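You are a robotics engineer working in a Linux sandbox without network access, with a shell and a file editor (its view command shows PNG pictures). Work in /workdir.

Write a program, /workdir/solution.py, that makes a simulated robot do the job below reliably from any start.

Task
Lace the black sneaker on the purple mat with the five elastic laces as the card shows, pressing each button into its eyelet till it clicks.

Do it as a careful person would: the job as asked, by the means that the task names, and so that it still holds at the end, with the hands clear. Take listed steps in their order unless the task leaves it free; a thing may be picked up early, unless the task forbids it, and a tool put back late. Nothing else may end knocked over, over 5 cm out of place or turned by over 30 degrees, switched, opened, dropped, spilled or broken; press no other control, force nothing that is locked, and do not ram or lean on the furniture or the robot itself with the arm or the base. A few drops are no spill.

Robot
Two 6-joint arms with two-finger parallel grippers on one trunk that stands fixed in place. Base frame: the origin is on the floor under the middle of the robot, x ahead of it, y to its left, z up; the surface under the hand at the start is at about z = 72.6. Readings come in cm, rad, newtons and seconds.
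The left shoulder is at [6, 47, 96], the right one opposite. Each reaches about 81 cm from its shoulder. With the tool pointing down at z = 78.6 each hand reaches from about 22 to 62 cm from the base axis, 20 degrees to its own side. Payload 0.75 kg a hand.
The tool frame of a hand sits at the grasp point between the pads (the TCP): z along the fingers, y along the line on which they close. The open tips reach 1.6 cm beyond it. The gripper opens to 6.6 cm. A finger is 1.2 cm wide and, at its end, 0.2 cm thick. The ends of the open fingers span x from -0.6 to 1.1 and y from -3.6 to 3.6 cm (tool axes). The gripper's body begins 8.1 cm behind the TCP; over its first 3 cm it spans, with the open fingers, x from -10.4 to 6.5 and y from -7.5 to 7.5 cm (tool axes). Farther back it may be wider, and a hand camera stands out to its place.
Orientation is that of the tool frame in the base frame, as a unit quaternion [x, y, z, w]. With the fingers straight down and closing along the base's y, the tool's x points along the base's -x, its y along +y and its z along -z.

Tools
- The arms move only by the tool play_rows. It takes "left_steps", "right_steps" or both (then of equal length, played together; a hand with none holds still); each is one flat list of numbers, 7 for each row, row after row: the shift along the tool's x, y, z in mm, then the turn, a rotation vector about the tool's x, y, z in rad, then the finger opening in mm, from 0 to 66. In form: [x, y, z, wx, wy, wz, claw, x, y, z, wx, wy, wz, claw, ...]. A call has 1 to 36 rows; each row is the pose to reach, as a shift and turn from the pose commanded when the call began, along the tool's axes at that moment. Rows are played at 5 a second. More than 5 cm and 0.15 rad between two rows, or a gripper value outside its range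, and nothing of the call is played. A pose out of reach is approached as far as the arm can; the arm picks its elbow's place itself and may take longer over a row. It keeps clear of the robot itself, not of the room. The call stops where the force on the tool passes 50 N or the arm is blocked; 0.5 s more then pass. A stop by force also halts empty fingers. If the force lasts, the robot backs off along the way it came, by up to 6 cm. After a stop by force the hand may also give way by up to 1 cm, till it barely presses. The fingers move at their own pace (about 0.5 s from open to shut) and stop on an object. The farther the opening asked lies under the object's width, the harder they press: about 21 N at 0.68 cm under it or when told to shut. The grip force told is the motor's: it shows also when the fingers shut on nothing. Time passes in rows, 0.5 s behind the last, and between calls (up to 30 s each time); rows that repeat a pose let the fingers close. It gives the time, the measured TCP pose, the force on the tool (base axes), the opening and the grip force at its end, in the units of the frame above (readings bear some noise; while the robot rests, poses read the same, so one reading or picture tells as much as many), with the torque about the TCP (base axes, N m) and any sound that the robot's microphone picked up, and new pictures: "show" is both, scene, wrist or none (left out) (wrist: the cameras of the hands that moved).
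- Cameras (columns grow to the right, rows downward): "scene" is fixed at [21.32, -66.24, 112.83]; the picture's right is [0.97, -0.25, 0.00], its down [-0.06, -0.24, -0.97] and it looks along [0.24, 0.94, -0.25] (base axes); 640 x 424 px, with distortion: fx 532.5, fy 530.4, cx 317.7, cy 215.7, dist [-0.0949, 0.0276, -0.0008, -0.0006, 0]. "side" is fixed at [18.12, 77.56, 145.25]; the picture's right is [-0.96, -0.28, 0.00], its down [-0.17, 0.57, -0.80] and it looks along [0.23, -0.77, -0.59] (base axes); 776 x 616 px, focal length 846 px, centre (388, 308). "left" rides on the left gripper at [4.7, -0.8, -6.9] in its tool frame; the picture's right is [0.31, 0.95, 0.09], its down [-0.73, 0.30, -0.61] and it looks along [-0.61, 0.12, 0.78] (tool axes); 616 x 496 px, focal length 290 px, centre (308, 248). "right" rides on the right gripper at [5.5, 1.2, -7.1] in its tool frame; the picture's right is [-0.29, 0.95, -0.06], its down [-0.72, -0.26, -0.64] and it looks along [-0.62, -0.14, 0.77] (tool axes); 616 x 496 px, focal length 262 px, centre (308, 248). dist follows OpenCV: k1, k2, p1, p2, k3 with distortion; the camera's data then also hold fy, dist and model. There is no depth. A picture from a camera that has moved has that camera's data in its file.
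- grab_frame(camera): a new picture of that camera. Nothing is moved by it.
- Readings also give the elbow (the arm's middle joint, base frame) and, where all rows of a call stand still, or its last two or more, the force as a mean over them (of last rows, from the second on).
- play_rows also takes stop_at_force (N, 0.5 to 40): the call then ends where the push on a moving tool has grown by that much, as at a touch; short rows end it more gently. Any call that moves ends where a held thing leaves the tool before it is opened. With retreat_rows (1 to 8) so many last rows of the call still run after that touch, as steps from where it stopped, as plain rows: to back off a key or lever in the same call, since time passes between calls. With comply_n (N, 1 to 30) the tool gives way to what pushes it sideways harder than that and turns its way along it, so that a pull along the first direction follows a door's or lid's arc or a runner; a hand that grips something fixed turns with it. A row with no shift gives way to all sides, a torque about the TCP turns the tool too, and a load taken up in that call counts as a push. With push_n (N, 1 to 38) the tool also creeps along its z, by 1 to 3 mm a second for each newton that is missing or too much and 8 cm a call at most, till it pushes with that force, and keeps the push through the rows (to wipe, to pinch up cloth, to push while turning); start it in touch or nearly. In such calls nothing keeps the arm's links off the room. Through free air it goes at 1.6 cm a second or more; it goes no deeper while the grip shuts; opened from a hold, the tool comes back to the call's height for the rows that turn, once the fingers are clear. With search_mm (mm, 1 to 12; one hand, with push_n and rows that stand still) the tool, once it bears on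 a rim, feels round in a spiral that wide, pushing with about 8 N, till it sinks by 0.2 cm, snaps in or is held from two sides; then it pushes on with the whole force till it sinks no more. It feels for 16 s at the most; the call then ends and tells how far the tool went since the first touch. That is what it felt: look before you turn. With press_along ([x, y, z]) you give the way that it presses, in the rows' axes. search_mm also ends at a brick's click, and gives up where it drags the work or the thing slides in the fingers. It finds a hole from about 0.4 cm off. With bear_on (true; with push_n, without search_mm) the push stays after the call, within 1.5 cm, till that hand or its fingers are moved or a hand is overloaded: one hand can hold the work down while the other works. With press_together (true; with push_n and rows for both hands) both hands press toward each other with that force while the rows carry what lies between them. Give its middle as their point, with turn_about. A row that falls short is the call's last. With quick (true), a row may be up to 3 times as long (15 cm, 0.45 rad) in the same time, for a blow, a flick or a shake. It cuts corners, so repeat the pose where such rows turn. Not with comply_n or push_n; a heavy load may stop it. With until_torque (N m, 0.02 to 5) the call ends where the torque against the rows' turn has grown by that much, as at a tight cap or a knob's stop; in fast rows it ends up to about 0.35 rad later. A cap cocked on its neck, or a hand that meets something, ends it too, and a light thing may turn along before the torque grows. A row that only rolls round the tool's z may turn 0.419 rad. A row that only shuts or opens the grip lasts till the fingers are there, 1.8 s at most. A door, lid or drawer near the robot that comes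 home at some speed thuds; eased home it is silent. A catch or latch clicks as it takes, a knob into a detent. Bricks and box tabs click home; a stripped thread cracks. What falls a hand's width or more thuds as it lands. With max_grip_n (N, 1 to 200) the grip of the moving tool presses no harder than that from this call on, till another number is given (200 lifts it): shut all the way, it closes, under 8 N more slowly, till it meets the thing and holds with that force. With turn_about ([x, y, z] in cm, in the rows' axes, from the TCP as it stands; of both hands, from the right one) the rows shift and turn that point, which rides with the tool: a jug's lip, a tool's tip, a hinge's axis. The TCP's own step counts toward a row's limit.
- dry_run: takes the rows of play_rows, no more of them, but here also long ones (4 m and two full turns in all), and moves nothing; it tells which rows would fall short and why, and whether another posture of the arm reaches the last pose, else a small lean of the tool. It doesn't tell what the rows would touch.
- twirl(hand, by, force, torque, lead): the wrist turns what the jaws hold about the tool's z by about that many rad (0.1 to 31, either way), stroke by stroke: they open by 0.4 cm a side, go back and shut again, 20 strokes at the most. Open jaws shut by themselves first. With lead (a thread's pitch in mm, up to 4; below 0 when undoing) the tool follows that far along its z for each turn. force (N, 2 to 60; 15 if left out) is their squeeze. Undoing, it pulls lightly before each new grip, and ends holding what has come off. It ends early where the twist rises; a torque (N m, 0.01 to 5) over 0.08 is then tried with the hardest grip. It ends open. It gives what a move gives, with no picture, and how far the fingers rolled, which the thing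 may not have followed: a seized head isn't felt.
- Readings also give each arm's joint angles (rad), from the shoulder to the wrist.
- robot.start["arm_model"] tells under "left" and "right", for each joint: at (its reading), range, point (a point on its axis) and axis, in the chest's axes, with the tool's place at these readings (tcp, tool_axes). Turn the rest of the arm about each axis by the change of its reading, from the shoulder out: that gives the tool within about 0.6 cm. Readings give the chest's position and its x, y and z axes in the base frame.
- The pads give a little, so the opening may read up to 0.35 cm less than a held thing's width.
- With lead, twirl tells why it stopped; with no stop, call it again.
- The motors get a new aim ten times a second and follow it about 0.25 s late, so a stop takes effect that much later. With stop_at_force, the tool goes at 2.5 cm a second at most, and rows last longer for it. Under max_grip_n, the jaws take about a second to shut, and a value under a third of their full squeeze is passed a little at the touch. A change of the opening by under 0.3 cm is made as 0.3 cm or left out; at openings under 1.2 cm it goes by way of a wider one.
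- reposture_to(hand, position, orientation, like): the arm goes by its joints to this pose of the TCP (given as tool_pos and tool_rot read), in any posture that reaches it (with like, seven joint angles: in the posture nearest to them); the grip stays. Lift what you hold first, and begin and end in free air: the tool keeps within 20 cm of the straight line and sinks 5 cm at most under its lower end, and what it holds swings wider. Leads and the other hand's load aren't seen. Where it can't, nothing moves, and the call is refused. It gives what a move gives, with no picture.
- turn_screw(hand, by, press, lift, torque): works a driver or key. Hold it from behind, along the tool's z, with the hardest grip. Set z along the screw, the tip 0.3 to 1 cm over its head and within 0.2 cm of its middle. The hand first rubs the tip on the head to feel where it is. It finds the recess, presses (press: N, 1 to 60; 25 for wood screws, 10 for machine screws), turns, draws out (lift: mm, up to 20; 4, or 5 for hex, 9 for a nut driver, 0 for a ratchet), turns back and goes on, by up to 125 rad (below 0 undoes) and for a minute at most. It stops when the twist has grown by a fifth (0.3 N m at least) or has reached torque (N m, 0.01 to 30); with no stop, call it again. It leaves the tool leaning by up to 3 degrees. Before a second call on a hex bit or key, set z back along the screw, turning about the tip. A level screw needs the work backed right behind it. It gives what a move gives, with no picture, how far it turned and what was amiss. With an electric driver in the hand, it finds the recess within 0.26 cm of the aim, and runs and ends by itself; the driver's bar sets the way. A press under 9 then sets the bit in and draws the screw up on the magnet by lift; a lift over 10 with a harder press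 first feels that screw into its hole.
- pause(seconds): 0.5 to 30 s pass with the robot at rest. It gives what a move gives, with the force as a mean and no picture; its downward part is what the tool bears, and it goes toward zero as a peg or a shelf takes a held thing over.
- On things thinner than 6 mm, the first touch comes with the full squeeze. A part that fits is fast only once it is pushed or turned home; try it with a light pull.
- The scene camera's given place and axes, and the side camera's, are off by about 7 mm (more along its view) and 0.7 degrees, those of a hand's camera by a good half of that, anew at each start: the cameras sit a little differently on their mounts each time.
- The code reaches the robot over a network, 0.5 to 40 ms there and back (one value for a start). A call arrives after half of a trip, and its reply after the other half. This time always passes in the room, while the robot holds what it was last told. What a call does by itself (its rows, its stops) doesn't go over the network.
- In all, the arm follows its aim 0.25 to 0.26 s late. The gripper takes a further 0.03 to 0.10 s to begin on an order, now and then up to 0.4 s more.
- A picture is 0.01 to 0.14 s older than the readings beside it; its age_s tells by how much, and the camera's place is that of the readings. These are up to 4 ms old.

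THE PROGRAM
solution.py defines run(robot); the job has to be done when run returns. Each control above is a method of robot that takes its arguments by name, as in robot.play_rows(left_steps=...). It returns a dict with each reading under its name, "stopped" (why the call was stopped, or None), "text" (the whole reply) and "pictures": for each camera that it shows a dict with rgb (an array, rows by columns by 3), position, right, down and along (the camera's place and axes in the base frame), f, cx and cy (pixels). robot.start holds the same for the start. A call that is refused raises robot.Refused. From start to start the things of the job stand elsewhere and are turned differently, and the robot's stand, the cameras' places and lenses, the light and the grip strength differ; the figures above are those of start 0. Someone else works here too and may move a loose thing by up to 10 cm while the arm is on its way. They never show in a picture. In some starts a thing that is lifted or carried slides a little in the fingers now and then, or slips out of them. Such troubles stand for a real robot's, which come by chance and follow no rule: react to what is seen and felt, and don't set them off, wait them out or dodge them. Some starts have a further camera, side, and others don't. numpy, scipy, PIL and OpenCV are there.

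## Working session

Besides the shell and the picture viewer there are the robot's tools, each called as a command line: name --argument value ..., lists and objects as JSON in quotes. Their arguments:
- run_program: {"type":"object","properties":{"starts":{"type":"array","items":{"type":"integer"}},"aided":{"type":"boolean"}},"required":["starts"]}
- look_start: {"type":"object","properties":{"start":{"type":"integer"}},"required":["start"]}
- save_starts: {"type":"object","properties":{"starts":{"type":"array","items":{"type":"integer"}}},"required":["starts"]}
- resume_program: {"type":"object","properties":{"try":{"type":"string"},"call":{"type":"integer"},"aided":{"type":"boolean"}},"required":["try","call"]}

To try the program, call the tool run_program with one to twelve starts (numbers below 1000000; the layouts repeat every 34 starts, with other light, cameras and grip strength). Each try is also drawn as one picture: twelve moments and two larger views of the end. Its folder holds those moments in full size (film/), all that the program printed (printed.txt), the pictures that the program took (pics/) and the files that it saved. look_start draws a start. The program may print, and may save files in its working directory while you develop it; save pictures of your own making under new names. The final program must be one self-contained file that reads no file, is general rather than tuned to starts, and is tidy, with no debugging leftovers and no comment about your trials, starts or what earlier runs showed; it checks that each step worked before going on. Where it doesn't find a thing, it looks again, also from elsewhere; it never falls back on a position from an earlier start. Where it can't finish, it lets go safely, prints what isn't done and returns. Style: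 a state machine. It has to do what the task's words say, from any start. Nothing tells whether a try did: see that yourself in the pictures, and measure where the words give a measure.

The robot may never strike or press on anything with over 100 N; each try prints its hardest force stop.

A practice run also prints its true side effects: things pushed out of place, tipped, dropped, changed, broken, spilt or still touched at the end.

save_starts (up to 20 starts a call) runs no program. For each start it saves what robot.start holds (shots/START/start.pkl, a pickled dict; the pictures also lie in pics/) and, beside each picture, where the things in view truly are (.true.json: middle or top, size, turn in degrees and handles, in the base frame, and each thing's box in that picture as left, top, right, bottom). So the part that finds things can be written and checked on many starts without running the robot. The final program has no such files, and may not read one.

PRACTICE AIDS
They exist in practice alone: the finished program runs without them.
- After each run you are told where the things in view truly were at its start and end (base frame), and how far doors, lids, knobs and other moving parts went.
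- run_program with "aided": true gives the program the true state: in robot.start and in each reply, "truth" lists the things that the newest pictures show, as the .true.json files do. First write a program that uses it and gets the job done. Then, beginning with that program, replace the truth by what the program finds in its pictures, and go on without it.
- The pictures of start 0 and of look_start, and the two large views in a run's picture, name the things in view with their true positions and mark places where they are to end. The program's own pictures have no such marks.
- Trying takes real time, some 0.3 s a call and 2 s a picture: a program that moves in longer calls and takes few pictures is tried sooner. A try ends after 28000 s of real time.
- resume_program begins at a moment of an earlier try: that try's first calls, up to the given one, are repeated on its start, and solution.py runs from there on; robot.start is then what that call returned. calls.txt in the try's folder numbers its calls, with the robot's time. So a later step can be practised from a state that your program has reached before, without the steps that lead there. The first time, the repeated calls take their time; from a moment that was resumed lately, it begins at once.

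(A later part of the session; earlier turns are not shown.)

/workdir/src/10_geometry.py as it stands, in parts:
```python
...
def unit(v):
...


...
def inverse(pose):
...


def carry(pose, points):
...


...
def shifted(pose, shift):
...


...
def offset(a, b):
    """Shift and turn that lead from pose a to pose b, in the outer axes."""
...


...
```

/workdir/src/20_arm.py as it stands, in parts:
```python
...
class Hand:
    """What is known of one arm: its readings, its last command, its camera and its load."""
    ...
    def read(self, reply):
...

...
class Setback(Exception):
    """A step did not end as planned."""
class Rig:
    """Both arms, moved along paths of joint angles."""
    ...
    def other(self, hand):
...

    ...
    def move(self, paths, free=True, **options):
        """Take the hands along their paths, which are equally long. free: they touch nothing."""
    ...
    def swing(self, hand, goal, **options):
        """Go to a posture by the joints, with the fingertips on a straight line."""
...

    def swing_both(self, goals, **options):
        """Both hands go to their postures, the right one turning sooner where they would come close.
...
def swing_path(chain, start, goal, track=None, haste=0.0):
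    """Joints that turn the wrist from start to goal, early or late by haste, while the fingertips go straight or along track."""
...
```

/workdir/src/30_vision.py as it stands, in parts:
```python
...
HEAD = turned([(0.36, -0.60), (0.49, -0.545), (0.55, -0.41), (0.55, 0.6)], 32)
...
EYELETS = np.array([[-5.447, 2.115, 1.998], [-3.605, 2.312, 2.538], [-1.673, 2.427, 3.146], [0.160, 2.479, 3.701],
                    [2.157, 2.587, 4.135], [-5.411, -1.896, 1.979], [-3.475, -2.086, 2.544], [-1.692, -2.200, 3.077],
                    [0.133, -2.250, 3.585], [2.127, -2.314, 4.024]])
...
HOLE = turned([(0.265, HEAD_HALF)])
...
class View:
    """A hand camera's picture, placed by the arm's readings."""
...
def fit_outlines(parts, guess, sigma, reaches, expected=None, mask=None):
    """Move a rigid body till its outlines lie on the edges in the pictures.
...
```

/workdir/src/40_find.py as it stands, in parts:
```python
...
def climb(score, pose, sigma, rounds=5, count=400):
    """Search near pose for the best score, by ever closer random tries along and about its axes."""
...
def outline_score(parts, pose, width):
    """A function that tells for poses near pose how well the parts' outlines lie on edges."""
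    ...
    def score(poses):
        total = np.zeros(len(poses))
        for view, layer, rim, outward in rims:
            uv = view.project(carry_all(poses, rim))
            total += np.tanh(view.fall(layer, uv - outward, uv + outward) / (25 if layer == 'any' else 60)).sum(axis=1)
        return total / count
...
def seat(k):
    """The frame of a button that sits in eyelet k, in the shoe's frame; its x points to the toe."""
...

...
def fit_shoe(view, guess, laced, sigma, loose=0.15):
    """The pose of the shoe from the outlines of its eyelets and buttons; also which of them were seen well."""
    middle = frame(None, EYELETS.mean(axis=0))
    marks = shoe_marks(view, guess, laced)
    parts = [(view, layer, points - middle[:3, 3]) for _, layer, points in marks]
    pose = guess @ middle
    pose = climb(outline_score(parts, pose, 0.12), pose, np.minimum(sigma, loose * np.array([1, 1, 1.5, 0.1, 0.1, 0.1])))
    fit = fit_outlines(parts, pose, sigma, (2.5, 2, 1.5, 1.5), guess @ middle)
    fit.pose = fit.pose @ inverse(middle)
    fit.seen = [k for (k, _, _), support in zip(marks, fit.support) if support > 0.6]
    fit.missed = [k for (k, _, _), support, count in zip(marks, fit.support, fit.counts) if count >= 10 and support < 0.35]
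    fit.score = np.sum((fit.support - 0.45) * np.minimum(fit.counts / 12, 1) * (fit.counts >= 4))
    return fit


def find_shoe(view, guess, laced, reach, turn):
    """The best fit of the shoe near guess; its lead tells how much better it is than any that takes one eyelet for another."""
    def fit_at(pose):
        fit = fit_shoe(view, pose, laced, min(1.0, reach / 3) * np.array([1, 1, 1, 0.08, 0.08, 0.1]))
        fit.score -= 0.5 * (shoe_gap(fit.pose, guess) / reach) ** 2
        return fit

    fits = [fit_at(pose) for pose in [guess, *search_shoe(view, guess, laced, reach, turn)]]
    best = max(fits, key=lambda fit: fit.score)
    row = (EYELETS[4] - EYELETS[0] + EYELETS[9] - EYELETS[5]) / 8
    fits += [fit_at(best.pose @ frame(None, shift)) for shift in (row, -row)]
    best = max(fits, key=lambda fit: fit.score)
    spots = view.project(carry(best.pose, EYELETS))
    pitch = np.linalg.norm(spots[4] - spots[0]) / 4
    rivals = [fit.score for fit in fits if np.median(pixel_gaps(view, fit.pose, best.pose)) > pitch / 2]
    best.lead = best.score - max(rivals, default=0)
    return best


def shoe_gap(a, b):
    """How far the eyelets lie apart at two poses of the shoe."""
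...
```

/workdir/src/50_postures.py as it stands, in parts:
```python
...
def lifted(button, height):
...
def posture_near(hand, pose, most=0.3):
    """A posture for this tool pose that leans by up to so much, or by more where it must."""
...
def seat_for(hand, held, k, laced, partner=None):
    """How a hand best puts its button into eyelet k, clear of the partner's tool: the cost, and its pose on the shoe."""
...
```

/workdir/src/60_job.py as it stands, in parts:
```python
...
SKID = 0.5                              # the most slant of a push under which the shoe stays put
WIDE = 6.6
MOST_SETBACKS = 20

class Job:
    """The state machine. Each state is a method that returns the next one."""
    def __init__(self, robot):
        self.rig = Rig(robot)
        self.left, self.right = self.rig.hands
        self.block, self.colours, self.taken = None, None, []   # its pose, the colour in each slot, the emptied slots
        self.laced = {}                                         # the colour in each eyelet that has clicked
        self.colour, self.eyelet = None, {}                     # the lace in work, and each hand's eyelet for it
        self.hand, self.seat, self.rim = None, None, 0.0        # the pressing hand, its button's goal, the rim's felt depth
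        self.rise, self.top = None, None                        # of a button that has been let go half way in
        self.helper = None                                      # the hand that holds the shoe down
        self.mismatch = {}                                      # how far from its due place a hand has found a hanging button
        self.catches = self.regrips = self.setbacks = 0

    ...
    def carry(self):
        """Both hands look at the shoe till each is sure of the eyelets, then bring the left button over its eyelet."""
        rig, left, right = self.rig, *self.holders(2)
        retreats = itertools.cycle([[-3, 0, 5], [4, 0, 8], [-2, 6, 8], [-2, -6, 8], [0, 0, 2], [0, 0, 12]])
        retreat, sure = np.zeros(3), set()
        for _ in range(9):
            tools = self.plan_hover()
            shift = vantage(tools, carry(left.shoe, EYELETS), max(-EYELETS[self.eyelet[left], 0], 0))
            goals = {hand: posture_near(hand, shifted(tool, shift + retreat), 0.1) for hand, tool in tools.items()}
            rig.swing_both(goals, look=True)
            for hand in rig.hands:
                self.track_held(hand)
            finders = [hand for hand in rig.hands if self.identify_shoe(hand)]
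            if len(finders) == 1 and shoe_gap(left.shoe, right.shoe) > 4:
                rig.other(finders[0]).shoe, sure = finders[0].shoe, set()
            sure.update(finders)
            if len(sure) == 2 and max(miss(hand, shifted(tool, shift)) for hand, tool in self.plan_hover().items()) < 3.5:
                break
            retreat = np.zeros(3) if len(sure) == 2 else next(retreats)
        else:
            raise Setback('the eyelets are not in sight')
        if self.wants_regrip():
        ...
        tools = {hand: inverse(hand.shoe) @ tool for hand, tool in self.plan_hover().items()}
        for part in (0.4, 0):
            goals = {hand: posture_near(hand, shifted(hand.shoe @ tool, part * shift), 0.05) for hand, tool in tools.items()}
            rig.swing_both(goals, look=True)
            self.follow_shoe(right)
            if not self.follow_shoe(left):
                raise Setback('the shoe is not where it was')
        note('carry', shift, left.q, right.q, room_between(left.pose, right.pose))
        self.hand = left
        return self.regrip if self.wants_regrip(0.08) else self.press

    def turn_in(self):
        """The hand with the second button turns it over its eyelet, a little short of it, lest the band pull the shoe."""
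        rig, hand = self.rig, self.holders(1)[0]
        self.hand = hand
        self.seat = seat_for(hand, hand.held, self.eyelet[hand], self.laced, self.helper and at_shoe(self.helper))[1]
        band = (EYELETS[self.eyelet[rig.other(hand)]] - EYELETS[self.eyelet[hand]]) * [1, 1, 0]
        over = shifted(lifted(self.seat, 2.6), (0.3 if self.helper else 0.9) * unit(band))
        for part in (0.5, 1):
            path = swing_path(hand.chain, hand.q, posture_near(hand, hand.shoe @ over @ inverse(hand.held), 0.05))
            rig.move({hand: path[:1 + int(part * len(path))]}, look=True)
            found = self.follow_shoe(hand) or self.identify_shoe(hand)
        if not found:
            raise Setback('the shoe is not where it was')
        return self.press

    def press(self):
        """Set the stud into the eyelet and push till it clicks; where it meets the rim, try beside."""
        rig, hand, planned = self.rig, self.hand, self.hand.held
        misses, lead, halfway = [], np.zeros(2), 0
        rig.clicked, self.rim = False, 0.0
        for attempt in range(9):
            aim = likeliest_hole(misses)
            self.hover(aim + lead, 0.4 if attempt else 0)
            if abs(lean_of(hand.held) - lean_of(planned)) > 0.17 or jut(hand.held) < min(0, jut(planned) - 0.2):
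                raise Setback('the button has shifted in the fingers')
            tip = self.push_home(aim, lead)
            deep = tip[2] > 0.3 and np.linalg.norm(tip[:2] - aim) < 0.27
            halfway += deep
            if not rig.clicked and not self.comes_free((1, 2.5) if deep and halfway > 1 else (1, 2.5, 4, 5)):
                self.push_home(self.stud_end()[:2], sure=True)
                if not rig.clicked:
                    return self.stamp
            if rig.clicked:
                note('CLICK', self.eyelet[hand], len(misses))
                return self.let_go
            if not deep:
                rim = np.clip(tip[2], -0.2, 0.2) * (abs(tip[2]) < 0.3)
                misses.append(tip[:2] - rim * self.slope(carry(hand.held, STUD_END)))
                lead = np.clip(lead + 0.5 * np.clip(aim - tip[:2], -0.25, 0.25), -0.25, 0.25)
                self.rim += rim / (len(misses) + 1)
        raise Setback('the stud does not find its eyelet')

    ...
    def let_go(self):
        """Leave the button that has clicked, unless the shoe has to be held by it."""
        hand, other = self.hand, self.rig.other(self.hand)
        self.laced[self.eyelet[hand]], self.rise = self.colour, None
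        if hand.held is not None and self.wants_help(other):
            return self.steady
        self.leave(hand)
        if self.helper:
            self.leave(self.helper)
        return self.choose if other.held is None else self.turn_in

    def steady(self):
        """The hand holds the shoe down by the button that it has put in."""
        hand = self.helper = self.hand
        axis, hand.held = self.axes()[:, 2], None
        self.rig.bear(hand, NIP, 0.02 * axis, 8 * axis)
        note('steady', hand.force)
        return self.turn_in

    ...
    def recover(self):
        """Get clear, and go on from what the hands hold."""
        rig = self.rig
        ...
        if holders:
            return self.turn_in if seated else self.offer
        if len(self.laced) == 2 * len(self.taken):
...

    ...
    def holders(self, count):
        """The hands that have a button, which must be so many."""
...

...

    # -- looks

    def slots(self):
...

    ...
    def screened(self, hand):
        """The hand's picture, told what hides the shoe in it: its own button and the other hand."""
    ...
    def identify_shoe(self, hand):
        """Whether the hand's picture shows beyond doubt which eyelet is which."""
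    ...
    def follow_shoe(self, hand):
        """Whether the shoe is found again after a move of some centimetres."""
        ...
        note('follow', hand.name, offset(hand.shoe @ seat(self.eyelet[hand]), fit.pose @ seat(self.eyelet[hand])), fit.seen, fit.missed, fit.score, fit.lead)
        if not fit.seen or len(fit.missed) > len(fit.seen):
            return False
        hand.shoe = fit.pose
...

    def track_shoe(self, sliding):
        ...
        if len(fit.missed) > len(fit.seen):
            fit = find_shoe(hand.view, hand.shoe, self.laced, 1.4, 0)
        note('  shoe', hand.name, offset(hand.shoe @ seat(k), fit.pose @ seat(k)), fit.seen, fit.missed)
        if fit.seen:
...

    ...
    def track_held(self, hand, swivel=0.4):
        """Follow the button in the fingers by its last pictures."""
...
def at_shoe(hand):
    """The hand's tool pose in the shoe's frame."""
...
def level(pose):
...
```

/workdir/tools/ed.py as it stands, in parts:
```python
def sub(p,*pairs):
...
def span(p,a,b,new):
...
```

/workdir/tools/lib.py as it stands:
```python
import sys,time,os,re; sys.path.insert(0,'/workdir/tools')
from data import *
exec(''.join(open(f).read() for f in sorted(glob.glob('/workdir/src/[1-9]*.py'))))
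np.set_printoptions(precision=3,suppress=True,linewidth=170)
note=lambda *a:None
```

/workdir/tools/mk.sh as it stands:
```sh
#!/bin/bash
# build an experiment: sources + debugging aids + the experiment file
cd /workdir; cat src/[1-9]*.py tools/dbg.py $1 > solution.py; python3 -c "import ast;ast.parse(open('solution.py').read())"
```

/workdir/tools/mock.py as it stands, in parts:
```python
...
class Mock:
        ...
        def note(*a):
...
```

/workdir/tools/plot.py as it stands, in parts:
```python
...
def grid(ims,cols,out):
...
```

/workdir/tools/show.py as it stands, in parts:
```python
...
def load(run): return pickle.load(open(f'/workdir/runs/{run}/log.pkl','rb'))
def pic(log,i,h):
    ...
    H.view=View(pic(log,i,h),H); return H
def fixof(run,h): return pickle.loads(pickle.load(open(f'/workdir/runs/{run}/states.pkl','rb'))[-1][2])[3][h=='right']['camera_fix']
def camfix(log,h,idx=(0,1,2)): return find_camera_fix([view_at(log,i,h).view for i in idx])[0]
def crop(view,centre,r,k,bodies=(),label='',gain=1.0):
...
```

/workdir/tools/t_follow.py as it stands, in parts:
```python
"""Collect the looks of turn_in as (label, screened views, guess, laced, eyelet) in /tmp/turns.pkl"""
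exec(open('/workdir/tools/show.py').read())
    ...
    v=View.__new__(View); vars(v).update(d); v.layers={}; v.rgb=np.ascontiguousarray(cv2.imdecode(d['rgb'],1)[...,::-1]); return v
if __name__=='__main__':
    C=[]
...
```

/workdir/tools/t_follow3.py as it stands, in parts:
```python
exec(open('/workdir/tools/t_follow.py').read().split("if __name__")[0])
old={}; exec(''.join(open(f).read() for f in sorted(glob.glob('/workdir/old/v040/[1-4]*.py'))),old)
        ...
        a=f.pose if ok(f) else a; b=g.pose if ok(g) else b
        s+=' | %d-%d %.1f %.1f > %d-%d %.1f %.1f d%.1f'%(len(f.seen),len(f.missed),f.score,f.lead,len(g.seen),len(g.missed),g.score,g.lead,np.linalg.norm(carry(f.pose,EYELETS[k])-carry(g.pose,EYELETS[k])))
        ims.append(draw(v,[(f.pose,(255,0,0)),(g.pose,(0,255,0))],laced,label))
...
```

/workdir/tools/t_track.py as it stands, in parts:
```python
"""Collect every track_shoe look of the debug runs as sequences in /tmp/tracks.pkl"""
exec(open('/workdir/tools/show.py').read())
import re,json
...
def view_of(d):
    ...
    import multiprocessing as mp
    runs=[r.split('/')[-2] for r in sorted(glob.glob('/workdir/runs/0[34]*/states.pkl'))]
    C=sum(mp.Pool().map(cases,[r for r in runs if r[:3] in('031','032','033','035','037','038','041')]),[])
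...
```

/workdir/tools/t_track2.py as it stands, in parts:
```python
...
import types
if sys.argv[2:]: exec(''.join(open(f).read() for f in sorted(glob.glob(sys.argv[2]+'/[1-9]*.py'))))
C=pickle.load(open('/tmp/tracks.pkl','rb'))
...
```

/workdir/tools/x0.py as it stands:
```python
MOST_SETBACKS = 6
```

```bash
cd /workdir && cat > tools/t_track4.py <<'EOF'
"""t_track4.py names label[@i,i..] ...: draw replays"""
exec(open('/workdir/tools/t_track.py').read().split("if __name__")[0])
C={c[0]:c for c in pickle.load(open('/tmp/tracks.pkl','rb'))}
T=[pickle.load(open(f'/tmp/tr_{n}.pkl','rb')) for n in sys.argv[1].split(',')]
ims=[]
for a in sys.argv[2:]:
    l,_,which=a.partition('@'); _,views,_,laced,k=C[l]
    for n,(i,d,s) in enumerate(views):
        if which and str(i) not in which.split(','): continue
        v=view_of(d); F=[t[l][1][n] for t in T]
        print(l,i,carry(inverse(F[-1]['pose']@seat(k))@v.tool,[0.83,0,2.33]).round(2),[(f['seen'],f['missed']) for f in F])
        bodies=[(carry(f['pose']@seat(n),HEAD if n in laced else HOLE),col) for f,col in zip(F[::-1],[(0,255,0),(255,0,0)]) for n in range(10)]
        ims.append(crop(v,F[-1]['uv']+[0,-35],75,2,bodies[::-1],f'{l}@{i} k{k}'))
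grid(ims[:20],5,'/workdir/view/a.png')
EOF
python3 tools/t_track4.py old 040_start262:54@56,57,58,59,61,62,63,64 041_start262:39@43,47
```

```text
040_start262:54 56 [ 0.28 -0.2  -0.21] [([5, 6, 7, 8, 9], [])]
040_start262:54 57 [ 0.33 -0.2   0.21] [([], [5, 6])]
040_start262:54 58 [0.14 0.05 0.2 ] [([5, 6, 7], [])]
040_start262:54 59 [ 0.28 -0.07  0.29] [([5, 6, 7], [])]
040_start262:54 61 [ 0.33 -0.01  0.37] [([5, 6, 7], [])]
040_start262:54 62 [0.34 0.11 0.24] [([5, 6, 7, 8], [])]
040_start262:54 63 [ 0.22  0.32 -0.03] [([6, 7, 8, 9], [])]
040_start262:54 64 [ 0.18  0.6  -0.27] [([6, 7, 8, 9], [])]
041_start262:39 43 [ 0.14 -0.02  0.47] [([7], [])]
041_start262:39 47 [ 0.19 -0.5   1.68] [([], [5, 6, 7, 9])]
```

View /workdir/view/a.png

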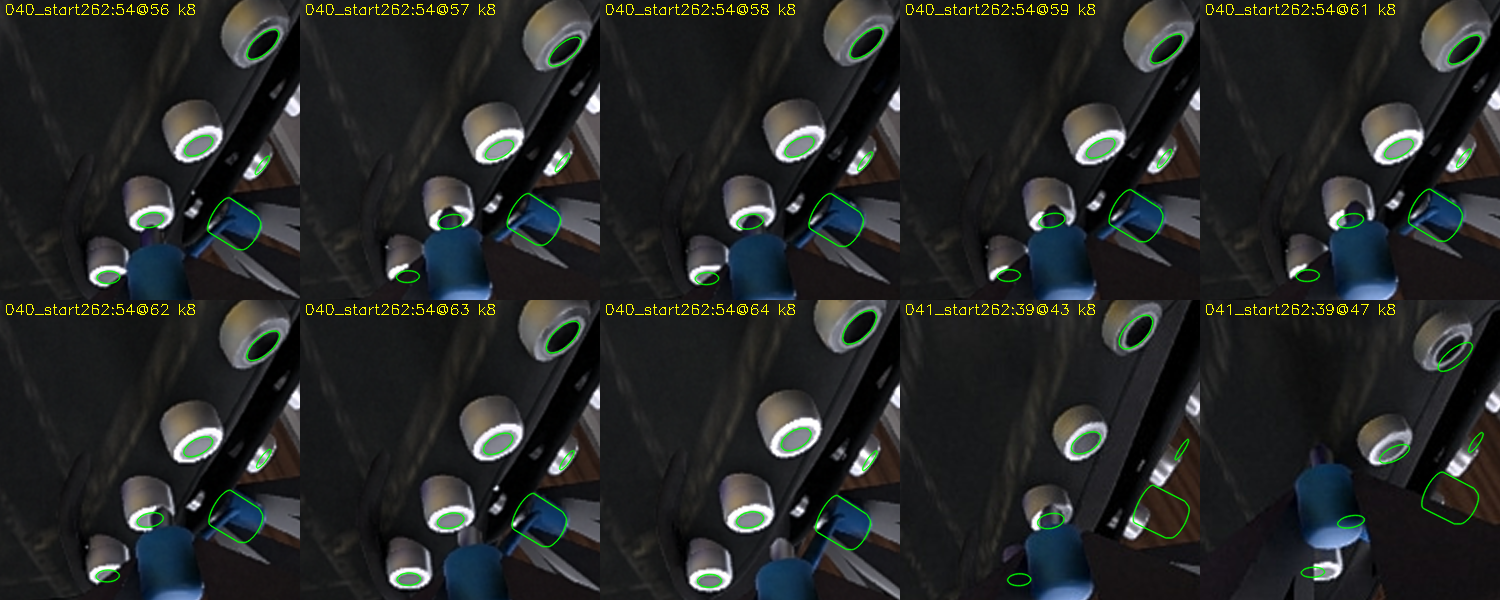

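```bash
cd /workdir && cat tools/ed.py && python3 - <<'EOF'
exec(open('/workdir/tools/ed.py').read())
s=open('/workdir/src/40_find.py').read()
a=s.index("    pose = guess @ middle\n    pose = climb(outline_score(parts, pose, 0.12), pose, np.minimum")
b=s.index("def find_shoe")
s=s[:a]+'''    pose = guess @ middle
    starts = [pose, climb(outline_score(parts, pose, 0.12), pose, np.minimum(sigma, loose * np.array([1, 1, 1.5, 0.1, 0.1, 0.1])))]
    fits = [fit_outlines(parts, start, sigma, (2.5, 2, 1.5, 1.5), pose) for start in starts]
    for fit in fits:
        fit.score = np.sum((fit.support - 0.45) * np.minimum(fit.counts / 12, 1) * (fit.counts >= 4))
    fit = max(fits, key=lambda fit: fit.score)
    fit.pose = fit.pose @ inverse(middle)
    fit.seen = [k for (k, _, _), support in zip(marks, fit.support) if support > 0.6]
    fit.missed = [k for (k, _, _), support, count in zip(marks, fit.support, fit.counts) if count >= 10 and support < 0.35]
    return fit


'''+s[b:]
open('/workdir/src/40_find.py','w').write(s)
EOF
export OMP_NUM_THREADS=1 OPENBLAS_NUM_THREADS=1
time python3 tools/t_track2.py a src /tmp/weak.txt
rm -rf /tmp/sb /tmp/sc; cp -r old/v040 /tmp/sb; sed -i "s|(25 if layer == 'any' else 60)|(25 if layer in ('any', 'hole') else 60)|" /tmp/sb/40_find.py; python3 tools/t_track2.py b /tmp/sb /tmp/weak.txt
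cp -r src /tmp/sc; sed -i "s|(25 if layer == 'any' else 60)|(25 if layer in ('any', 'hole') else 60)|" /tmp/sc/40_find.py; python3 tools/t_track2.py c /tmp/sc /tmp/weak.txt
python3 tools/t_track3.py old a b c
```

```text
def sub(p,*pairs):
    p='/workdir/'+p; s=open(p).read()
    for a,b in pairs:
        assert a in s,(p,a)
        s=s.replace(a,b)
    open(p,'w').write(s)
def span(p,a,b,new):
    p='/workdir/'+p; s=open(p).read(); i=s.index(a); j=s.index(b,i); open(p,'w').write(s[:i]+new+s[j:])
G,A,V,F,P,J=['src/%s.py'%n for n in ('10_geometry','20_arm','30_vision','40_find','50_postures','60_job')]
old 855 seen 1.97 missed 0.742 none 111 searched 136 lost 2 jump rms 0.087 >0.4 4 >0.7 0 >1.2 0
    
a 855 seen 2.23 missed 0.566 none 60 searched 41 lost 0 jump rms 0.075 >0.4 1 >0.7 0 >1.2 0
    
b 855 seen 1.94 missed 0.774 none 110 searched 143 lost 4 jump rms 0.089 >0.4 3 >0.7 1 >1.2 0
    031_start94:65@91:0.9
c 855 seen 2.26 missed 0.613 none 42 searched 61 lost 0 jump rms 0.078 >0.4 1 >0.7 0 >1.2 0
    
real	0m40.997s
user	1m18.286s
sys	0m0.998s
```

```bash
cd /workdir && python3 - <<'EOF' > /tmp/sel.txt
import pickle
t=pickle.load(open('/tmp/tr_a.pkl','rb'))
out=[]
for l,(k,F) in t.items():
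    w=[f for f in F if f['searched'] or not f['seen']]
    if w: out.append((len(w),f"{l}@{w[len(w)//2]['i']}"))
print(' '.join(x for _,x in sorted(out)[::-1][:15]))
EOF
python3 tools/t_track4.py a $(cat /tmp/sel.txt)
```

```text
037_start223:322 340 [0.04 0.39 1.28] [([], [1])]
031_start99:101 130 [-0.49  0.19  0.87] [([], [])]
038_start242:241 255 [0.21 0.02 0.57] [([5], [1, 3, 7])]
031_start94:146 174 [-0.34  0.08  0.65] [([], [])]
041_start262:357 363 [ 0.19 -0.25  0.17] [([0, 1, 5], [6, 7, 9])]
035_start211:124 148 [-0.25  0.03  1.03] [([], [])]
033_start171:223 227 [ 0.14 -0.07  0.31] [([2, 5], [0, 3, 4, 6])]
033_start123:276 296 [-0.3  -0.28  1.02] [([], [])]
031_start70:235 242 [ 0.11 -0.02  0.52] [([], [])]
037_start222:274 281 [-0.01  0.1   0.81] [([], [])]
037_start219:65 88 [ 0.01 -0.15  1.46] [([5, 6, 7], [])]
033_start123:95 105 [-0.34 -0.06  1.07] [([], [])]
033_start121:293 295 [0.48 0.05 0.12] [([2, 6], [0, 1])]
032_start148:107 114 [ 0.3  -0.1   0.53] [([], [])]
041_start262:39 47 [ 0.14 -0.51  1.7 ] [([9], [5, 6, 7])]
```

View /workdir/view/a.png

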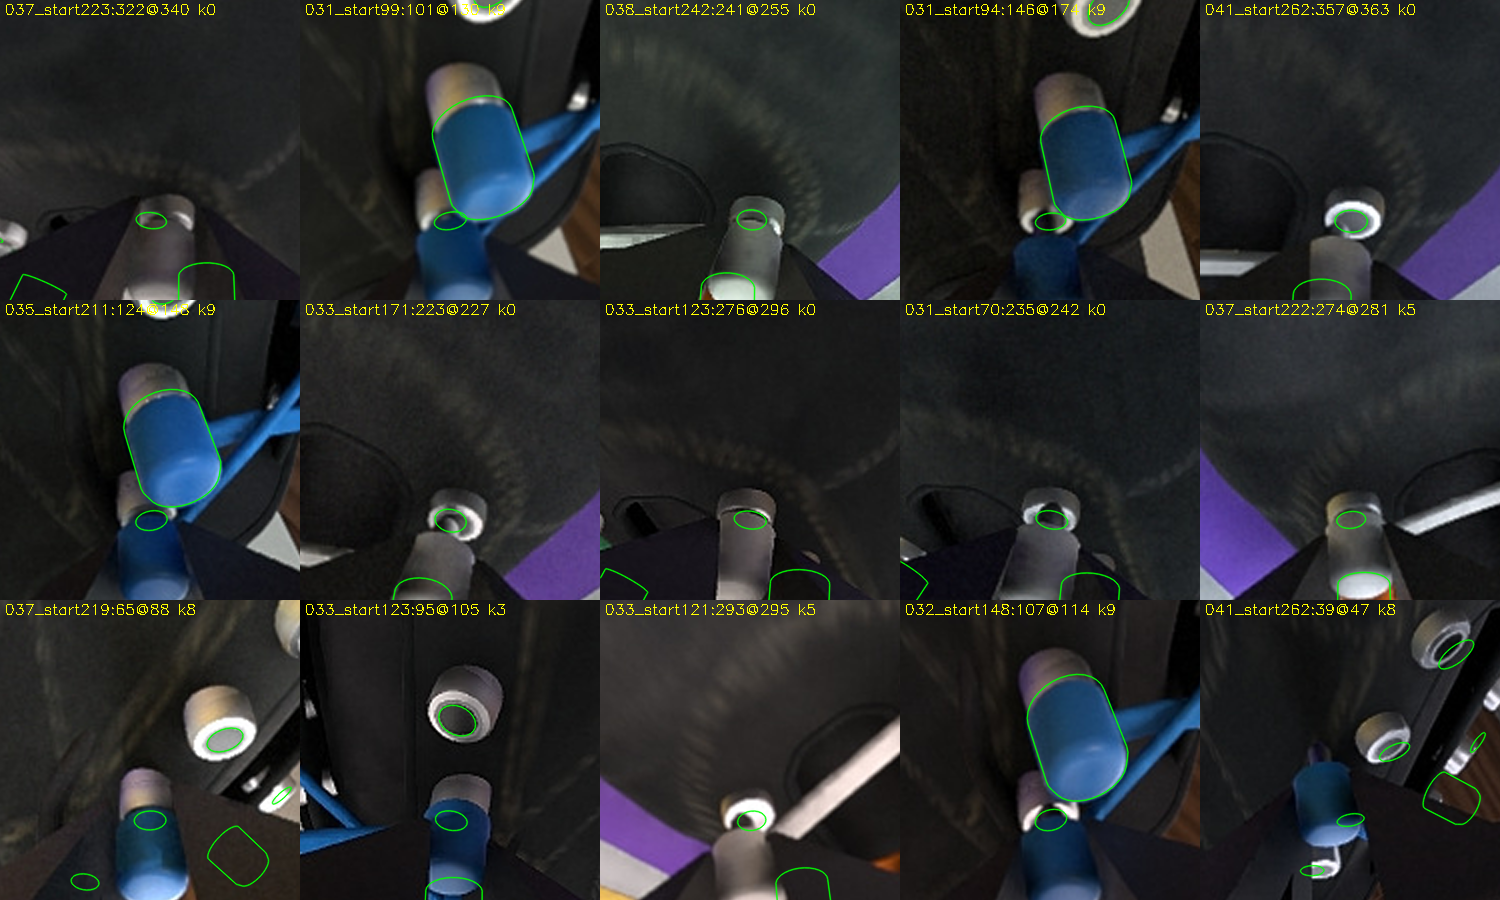

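```bash
cd /workdir && ls -la /tmp/turns.pkl && cat > tools/t_follow4.py <<'EOF'
exec(open('/workdir/tools/t_follow.py').read().split("if __name__")[0])
if sys.argv[2:]: exec(''.join(open(f).read() for f in sorted(glob.glob(sys.argv[2]+'/[1-9]*.py'))))
C=pickle.load(open('/tmp/turns.pkl','rb'))
def replay(n):
    label,views,guess,laced,k=C[n]; out=[]
    for j,d in enumerate(views):
        v=view_of(d); f=find_shoe(v,guess,laced,1.4,0); ok=bool(f.seen) and len(f.missed)<=len(f.seen)
        out.append((label,j,k,carry(inverse(guess)@f.pose,EYELETS[k])-EYELETS[k],len(f.seen),len(f.missed),f.score,f.lead,ok))
        guess=f.pose if ok else guess
    return out
if __name__=='__main__':
    import multiprocessing as mp
    cv2.setNumThreads(1)
    R=sum(mp.Pool(2).map(replay,range(len(C)),4),[]); pickle.dump(R,open(f'/tmp/fo_{sys.argv[1]}.pkl','wb'))
    J=np.array([r[3] for r in R]); print(len(R),'mean',J.mean(0),'std',J.std(0),'max',abs(J).max(0),'not ok',sum(not r[8] for r in R),'lead<0.5',sum(r[7]<0.5 for r in R),'<1',sum(r[7]<1 for r in R))
    for r in R:
        if abs(r[3][0])>0.85 or r[7]<0.45 or not r[8]: print(r[0],r[1],r[2],r[3].round(1),r[4],r[5],'%.1f %.1f'%r[6:8],r[8])
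EOF
export OMP_NUM_THREADS=1 OPENBLAS_NUM_THREADS=1; time timeout 570 python3 tools/t_follow4.py a src
```

```text
-rw-r--r-- 1 agent agent 63001946 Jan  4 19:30 /tmp/turns.pkl
761 mean [-0.096 -0.074 -0.062] std [0.477 0.464 0.353] max [2.037 2.07  1.227] not ok 3 lead<0.5 6 <1 16
031_start100:119 0 9 [-2.   0.2 -0.7] 6 0 1.8 1.5 True
031_start100:236 0 6 [-1.2  0.3 -0. ] 6 1 2.6 4.3 True
031_start100:236 1 6 [-0.9 -0.6 -0.5] 6 0 2.7 4.8 True
031_start100:288 0 7 [-1.1  0.2 -0.2] 7 1 2.3 4.8 True
031_start100:341 0 5 [-1.1  0.4 -0.1] 7 0 2.6 4.9 True
031_start100:341 1 5 [-1.1 -0.7 -0.8] 7 1 1.6 4.5 True
031_start79:51 0 8 [-0.   0.1  0. ] 0 1 -0.3 0.5 False
032_start117:49 0 8 [-1.  -0.7 -0.7] 4 2 1.1 1.4 True
032_start117:49 1 8 [-1.3  0.3 -0.1] 4 0 1.7 1.2 True
032_start117:101 0 9 [-0.9 -0.7 -0.7] 7 0 2.9 4.4 True
032_start117:101 1 9 [-1.3  0.1 -0.2] 3 0 0.7 1.5 True
032_start117:155 1 6 [-1.1  0.6  0. ] 8 1 2.8 4.8 True
032_start117:204 1 7 [-0.9  0.4  0. ] 7 1 2.7 5.1 True
032_start117:253 1 5 [-1.3  0.7  0.1] 7 0 1.5 3.2 True
032_start137:36 0 8 [-1.   0.1 -0.3] 5 0 2.4 1.1 True
032_start137:274 0 5 [1.  0.2 0.9] 5 0 1.5 2.7 True
032_start146:141 0 6 [-1.1  0.2 -0.2] 7 0 2.7 3.5 True
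032_start146:188 0 7 [-1.   0.3 -0.2] 7 0 2.6 3.6 True
032_start146:237 0 5 [-1.   0.1 -0.6] 8 0 2.9 4.6 True
033_start118:154 0 6 [-1.   0.5  0. ] 8 0 3.5 4.9 True
033_start118:259 0 5 [-1.   0.4 -0. ] 7 1 2.3 4.1 True
033_start118:259 1 5 [-0.9 -0.3 -0.3] 4 0 1.1 2.7 True
033_start121:291 0 5 [-0.9 -0.1 -1.2] 6 1 1.9 2.8 True
033_start122:184 1 6 [ 1.2 -0.9 -0.2] 8 0 3.2 4.7 True
033_start123:39 0 8 [ 0.9 -0.6  0.3] 5 1 2.2 1.5 True
033_start123:301 0 5 [-0.9 -0.6 -1. ] 5 0 1.6 3.1 True
033_start124:34 0 8 [-0.7  0.5 -0.1] 4 0 1.3 0.4 True
033_start124:273 0 5 [ 1.  -0.   0.6] 5 0 1.5 4.0 True
033_start171:91 0 9 [-1.   0.1 -0.2] 5 1 2.1 3.0 True
035_start205:122 0 9 [-1.   0.1 -0.3] 3 1 0.9 1.6 True
035_start205:296 0 5 [0.9 0.5 0.7] 6 0 1.7 2.7 True
035_start212:315 0 5 [ 0.9 -0.7 -0.1] 5 0 1.7 3.1 True
035_start226:37 0 8 [-0.8  0.4 -0. ] 3 0 1.4 0.2 True
037_start214:143 0 6 [-1.1  0.  -0.3] 8 0 3.0 3.9 True
037_start214:195 0 7 [-1.   0.1 -0.3] 6 0 2.2 3.8 True
037_start214:263 0 5 [-1.3  0.1 -0.4] 6 1 1.8 2.4 True
037_start219:33 0 8 [-1.  -0.6 -0.7] 4 0 1.7 1.0 True
037_start219:33 1 8 [-1.4  0.2  0.1] 3 0 1.0 0.6 True
037_start219:152 0 9 [-1.  -0.8 -0.8] 4 0 1.6 2.7 True
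037_start219:152 1 9 [-1.4  0.2 -0.1] 1 0 -0.1 0.8 True
037_start219:252 0 6 [ 0.4  0.  -0.1] 1 5 -0.8 -0.8 False
037_start219:262 1 6 [ 0.2 -0.1 -0. ] 2 3 0.1 1.5 False
037_start220:170 0 6 [-0.9  0.4  0.1] 7 0 3.0 4.0 True
037_start220:274 0 5 [-1.2  0.3  0.2] 5 1 0.9 1.7 True
037_start224:150 1 6 [ 0.9 -0.7 -0.4] 8 1 1.9 4.3 True
038_start214:143 0 6 [-1.1  0.2 -0.3] 8 0 3.4 4.7 True
038_start214:192 0 7 [-1.   0.1 -0.3] 7 0 2.5 3.9 True
038_start214:241 0 5 [-1.4  0.6  0. ] 6 0 1.7 2.4 True
038_start214:241 1 5 [-0.9 -0.5 -0.6] 6 1 2.0 3.8 True
038_start219:36 0 8 [-1.  -0.6 -0.7] 3 1 0.8 0.1 True
038_start219:36 1 8 [-1.3  0.2  0. ] 3 0 1.0 0.4 True
038_start219:85 0 9 [-1.  -0.8 -0.7] 5 1 1.7 3.3 True
038_start219:85 1 9 [-1.2  0.2 -0.1] 1 0 0.1 1.1 True
038_start219:138 1 6 [-0.9  0.6  0.1] 7 0 2.8 4.8 True
038_start219:190 0 7 [-1.4 -1.5 -1. ] 9 0 2.6 4.9 True
038_start219:190 1 7 [-1.5  0.8  0.4] 4 1 1.0 3.3 True
038_start219:238 1 5 [-1.2  0.6  0.2] 8 0 2.0 3.6 True
038_start220:222 0 7 [-0.9  0.5 -0.1] 7 0 2.5 4.4 True
038_start220:301 0 5 [-1.2  0.7  0. ] 4 3 0.3 1.2 True
038_start246:280 0 5 [ 1.1 -0.5  0. ] 5 0 1.7 3.9 True
038_start248:146 0 6 [-1.1  0.1 -0.3] 8 0 3.7 4.5 True
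038_start248:260 0 5 [-1.4  0.4 -0.3] 7 0 1.7 2.1 True
041_start253:36 0 8 [-0.9 -0.7 -0.7] 4 0 1.6 1.9 True
041_start253:36 1 8 [-1.2  0.2 -0.1] 4 0 1.6 1.1 True
041_start253:87 0 9 [-0.9 -0.7 -0.8] 3 2 0.2 1.6 True
041_start253:87 1 9 [-1.6 -0.  -0.1] 1 0 -0.1 0.9 True
041_start253:156 1 6 [-0.9  0.5  0. ] 9 0 3.6 5.1 True
041_start253:205 1 7 [-0.9  0.4  0.1] 7 1 2.3 4.9 True
041_start253:247 1 5 [-1.1  0.7  0. ] 7 0 1.6 4.0 True
041_start262:37 0 8 [0.6 0.1 0.2] 2 1 0.9 0.2 True
041_start262:49 0 8 [1.5 0.8 0.1] 7 1 1.8 1.5 True
041_start262:49 1 8 [ 0.9 -0.6  0.1] 6 0 2.1 1.5 True
real	3m19.616s
user	6m28.786s
sys	0m3.116s
```

```bash
cd /workdir && cat > tools/t_wait.py <<'EOF'
"""identify from the waiting pose"""
exec(open('/workdir/tools/show.py').read())
def cases(run):
    log=load(run); S=pickle.load(open(f'/workdir/runs/{run}/states.pkl','rb')); out=[]
    for a,b in zip(S,S[1:]):
        if (a[1],b[1])!=('carry','press'): continue
        _,attrs,_,hands=pickle.loads(b[2]); job=Job.__new__(Job); job.rig=Rig.__new__(Rig)
        H=[Hand(h,log[0][2]) for h in('left','right')]; job.rig.left,job.rig.right=H; job.rise=None
        for h,d in zip(H,hands): vars(h).update(d)
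        h=H[1]; h.view=View(pic(log,b[0],'right'),h); k=attrs['eyelet']['@right']
        f=find_shoe(job.screened(h),level(h.shoe),attrs['laced'],4,0.2)
        out.append((f'{run}:{b[0]}',k,len(f.seen),f.score,f.lead,np.linalg.norm(carry(f.pose,EYELETS[k])-carry(h.shoe,EYELETS[k])),np.linalg.norm(offset(f.pose,h.shoe)[3:])))
    return out
if __name__=='__main__':
    import multiprocessing as mp
    cv2.setNumThreads(1)
    runs=[r.split('/')[-2] for r in sorted(glob.glob('/workdir/runs/0[34]*/states.pkl'))]
    R=sum(mp.Pool(2).map(cases,[r for r in runs if r[:3] in('033','035','037','038','041')]),[])
    for k in (8,9,6,7,5):
        X=[r for r in R if r[1]==k]; ok=[r for r in X if r[2]>=4 and r[3]>1.2 and r[4]>0.9]
        print(k,len(X),len(ok),'gap',np.percentile([r[5] for r in ok],[50,90,100]),'turn',np.percentile([r[6] for r in ok],[50,90,100]),'not ok:',[(r[2],round(r[3],1),round(r[4],1),round(r[5],1)) for r in X if r not in ok][:6].__repr__().replace('np.float64',''))
    J=[]
    for r in runs:
        if r[:3] not in('033','035','037','038','041'): continue
        st=None
        for l in open(f'/workdir/runs/{r}/debug.txt'):
            if 'STATE' in l: st=l.split()[-1]
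            m=re.search(r'follow (\w+) \[([^\]]*)\]',l)
            if m and st=='carry': J.append(np.linalg.norm(np.array(m[2].split(),float)[:3]))
    print('carry jumps',np.percentile(J,[50,90,99,100]))
EOF
export OMP_NUM_THREADS=1 OPENBLAS_NUM_THREADS=1; time timeout 570 python3 tools/t_wait.py
```

```text
8 50 50 gap [0.006 0.021 0.058] turn [0.001 0.004 0.009] not ok: []
9 50 50 gap [0.013 0.033 0.165] turn [0.002 0.006 0.022] not ok: []
6 49 49 gap [0.01  0.027 0.232] turn [0.002 0.006 0.032] not ok: []
7 48 47 gap [0.011 0.027 0.075] turn [0.003 0.01  0.03 ] not ok: [(3, (0.7), (1.6), (3.1))]
5 48 42 gap [0.019 0.054 0.147] turn [0.005 0.02  0.03 ] not ok: [(4, (0.8), (1.1), (0.0)), (3, (1.4), (1.9), (0.1)), (3, (1.5), (1.4), (0.2)), (3, (1.1), (1.1), (0.0)), (3, (0.5), (0.7), (0.0)), (3, (1.3), (1.1), (0.0))]
carry jumps [0.147 0.329 0.585 0.859]
real	1m38.317s
user	2m52.368s
sys	0m2.309s
```

```bash
cd /workdir && python3 - <<'EOF'
exec(open('/workdir/tools/ed.py').read())
span(J,"    def turn_in(self):","    def press(self):",'''    def take_over(self):
        """The hand with the second button makes sure of the eyelets from where it has waited, also after a failed try."""
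        rig, hand = self.rig, self.holders(1)[0]
        if hand is self.hand:
            rig.swing(hand, self.posture_over())
        posture, hand.shoe = self.waiting
        rig.swing(hand, posture, look=True)
        if not self.identify_shoe(hand):
            self.follow_shoe(hand)
        return self.turn_in

    def turn_in(self):
        """It turns that button over its eyelet, with many looks, so that it never takes one eyelet for the next."""
        rig, hand = self.rig, self.holders(1)[0]
        self.seat = seat_for(hand, hand.held, self.eyelet[hand], self.laced, self.helper and at_shoe(self.helper))[1]
        self.hand = hand
        for steps in range(6, 0, -1):
            path = swing_path(hand.chain, hand.q, self.posture_over())
            rig.move({hand: path[:1 + (len(path) - 1) // steps]}, look=True)
            if steps in (4, 1):
                self.track_held(hand)
            found = self.follow_shoe(hand) or self.identify_shoe(hand)
        if not found:
            raise Setback('the shoe is not where it was')
        return self.press

''')
sub(J,
("""            rig.swing_both(goals, look=True)
            self.follow_shoe(right)
""","""            rig.swing_both(goals, look=True)
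            for hand in rig.hands:
                self.track_held(hand)
            self.follow_shoe(right)
"""),
("        self.hand = left\n","        self.hand, self.waiting = left, (right.q, right.shoe)\n"),
("return self.choose if other.held is None else self.turn_in","return self.choose if other.held is None else self.take_over"),
("        note('steady', hand.force)\n        return self.turn_in","        note('steady', hand.force)\n        return self.take_over"),
("return self.turn_in if seated else self.offer","return self.take_over if seated else self.offer"),
("        self.helper = None                                      # the hand that holds the shoe down\n",
 "        self.helper = None                                      # the hand that holds the shoe down\n"
 "        self.waiting = None                                     # the right hand's posture beside its eyelet, and its shoe there\n"),
("""    # -- looks
""",'''    def posture_over(self):
        """The posture with the second button over its eyelet, a little short of it, lest the band pull the shoe."""
        hand = self.hand
        band = (EYELETS[self.eyelet[self.rig.other(hand)]] - EYELETS[self.eyelet[hand]]) * [1, 1, 0]
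        over = shifted(lifted(self.seat, 2.6), (0.3 if self.helper else 0.9) * unit(band))
        return posture_near(hand, hand.shoe @ over @ inverse(hand.held), 0.05)

    # -- looks
'''),
("""        self.track_held(hand)
        fit = find_shoe(self.screened(hand), hand.shoe, self.laced, 1.4, 0)
""","""        fit = find_shoe(self.screened(hand), hand.shoe, self.laced, 0.9, 0)
"""),
("        if not fit.seen or len(fit.missed) > len(fit.seen):\n","        if not fit.seen or len(fit.missed) > len(fit.seen) or shoe_gap(fit.pose, hand.shoe) > MOST_DRIFT:\n"),
("""            fit = find_shoe(hand.view, hand.shoe, self.laced, 1.4, 0)
""","""            refit = find_shoe(hand.view, hand.shoe, self.laced, 0.9, 0)
            fit = fit if shoe_gap(refit.pose, hand.shoe) > MOST_DRIFT else refit
"""),
("WIDE = 6.6\n","MOST_DRIFT = 1.2                        # of the shoe from look to look: well short of the next eyelet\nWIDE = 6.6\n"),
)
EOF
export OMP_NUM_THREADS=1 OPENBLAS_NUM_THREADS=1; tools/mk.sh tools/x0.py && (time python3 tools/mock.py 0) 2>&1 | tail -8
```

```text
All ten buttons have clicked; 10 of them are seen in their eyelets.
0 calls 232 t 456 sat [4, 8, 3, 9, 2, 6, 1, 7, 0, 5] room 2.5 2.4 stretch 1.34 cpu 63

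real	1m3.481s
user	1m3.474s
sys	0m0.371s
```

```bash
cd /workdir && export OMP_NUM_THREADS=1 OPENBLAS_NUM_THREADS=1; timeout 570 python3 tools/t_track2.py new src && python3 tools/t_track3.py old new && python3 - <<'EOF'
exec(open('/workdir/tools/lib.py').read())
a,b=[pickle.load(open(f'/tmp/tr_{n}.pkl','rb')) for n in('old','new')]
D=[(np.linalg.norm(f['uv']-g['uv']),l,f['i'],a[l][0]) for l in a for f,g in zip(a[l][1],b[l][1])]
d=np.array([x[0] for x in D]); print(np.percentile(d,[50,90,99,99.9,100]))
best={}
for x in D:
    if x[0]>best.get(x[1],(0,))[0]: best[x[1]]=x
top=sorted(best.values())[::-1][:10]; print([(round(float(x[0]),1),*x[1:]) for x in top]); open('/tmp/sel.txt','w').write(' '.join(f'{x[1]}@{x[2]}' for x in top))
EOF
```

```text
old 8885 seen 4.24 missed 0.428 none 111 searched 136 lost 2 jump rms 0.060 >0.4 7 >0.7 0 >1.2 0
    
new 8885 seen 4.33 missed 0.392 none 64 searched 43 lost 0 jump rms 0.057 >0.4 7 >0.7 0 >1.2 0
    
[ 0.064  0.535  2.601  7.186 11.799]
[(11.8, '041_start253:38', 47, 8), (8.4, '041_start253:89', 112, 9), (7.4, '033_start124:243', 266, 0), (7.2, '033_start121:293', 294, 5), (5.9, '038_start240:259', 277, 0), (5.6, '031_start100:122', 140, 9), (4.9, '038_start242:241', 253, 0), (4.6, '038_start243:211', 218, 0), (4.5, '033_start122:276', 288, 0), (4.4, '032_start139:37', 61, 8)]
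```

```bash
cd /workdir && diff <(cat old/v040/[1-9]*.py) <(cat src/[1-9]*.py) | grep -c '^[<>]'; python3 tools/t_track4.py old,new $(cat /tmp/sel.txt)
```

```text
60
041_start253:38 47 [-0.06  0.17  1.03] [([], [5, 6]), ([5, 6, 7], [])]
041_start253:89 112 [-0.16  0.03  0.75] [([6], [8]), ([6], [])]
033_start124:243 266 [ 0.04 -0.    0.49] [([6], []), ([0, 6], [7])]
033_start121:293 294 [ 0.46  0.12 -0.21] [([1, 6], [0]), ([], [0])]
038_start240:259 277 [-0.33 -0.28  0.74] [([6], []), ([0, 6], [])]
031_start100:122 140 [-0.14 -0.06  0.89] [([7], []), ([7], [3])]
038_start242:241 253 [ 0.06 -0.02  0.92] [([5], [3, 6, 7]), ([5], [2, 6, 7])]
038_start243:211 218 [-0.07  0.02  0.72] [([5], [1]), ([0, 5], [1, 2, 3])]
033_start122:276 288 [-0.01 -0.07  1.24] [([5, 6], [2, 3]), ([2, 5, 6], [1, 3])]
032_start139:37 61 [-0.11 -0.05  0.92] [([6], []), ([6], [])]
```

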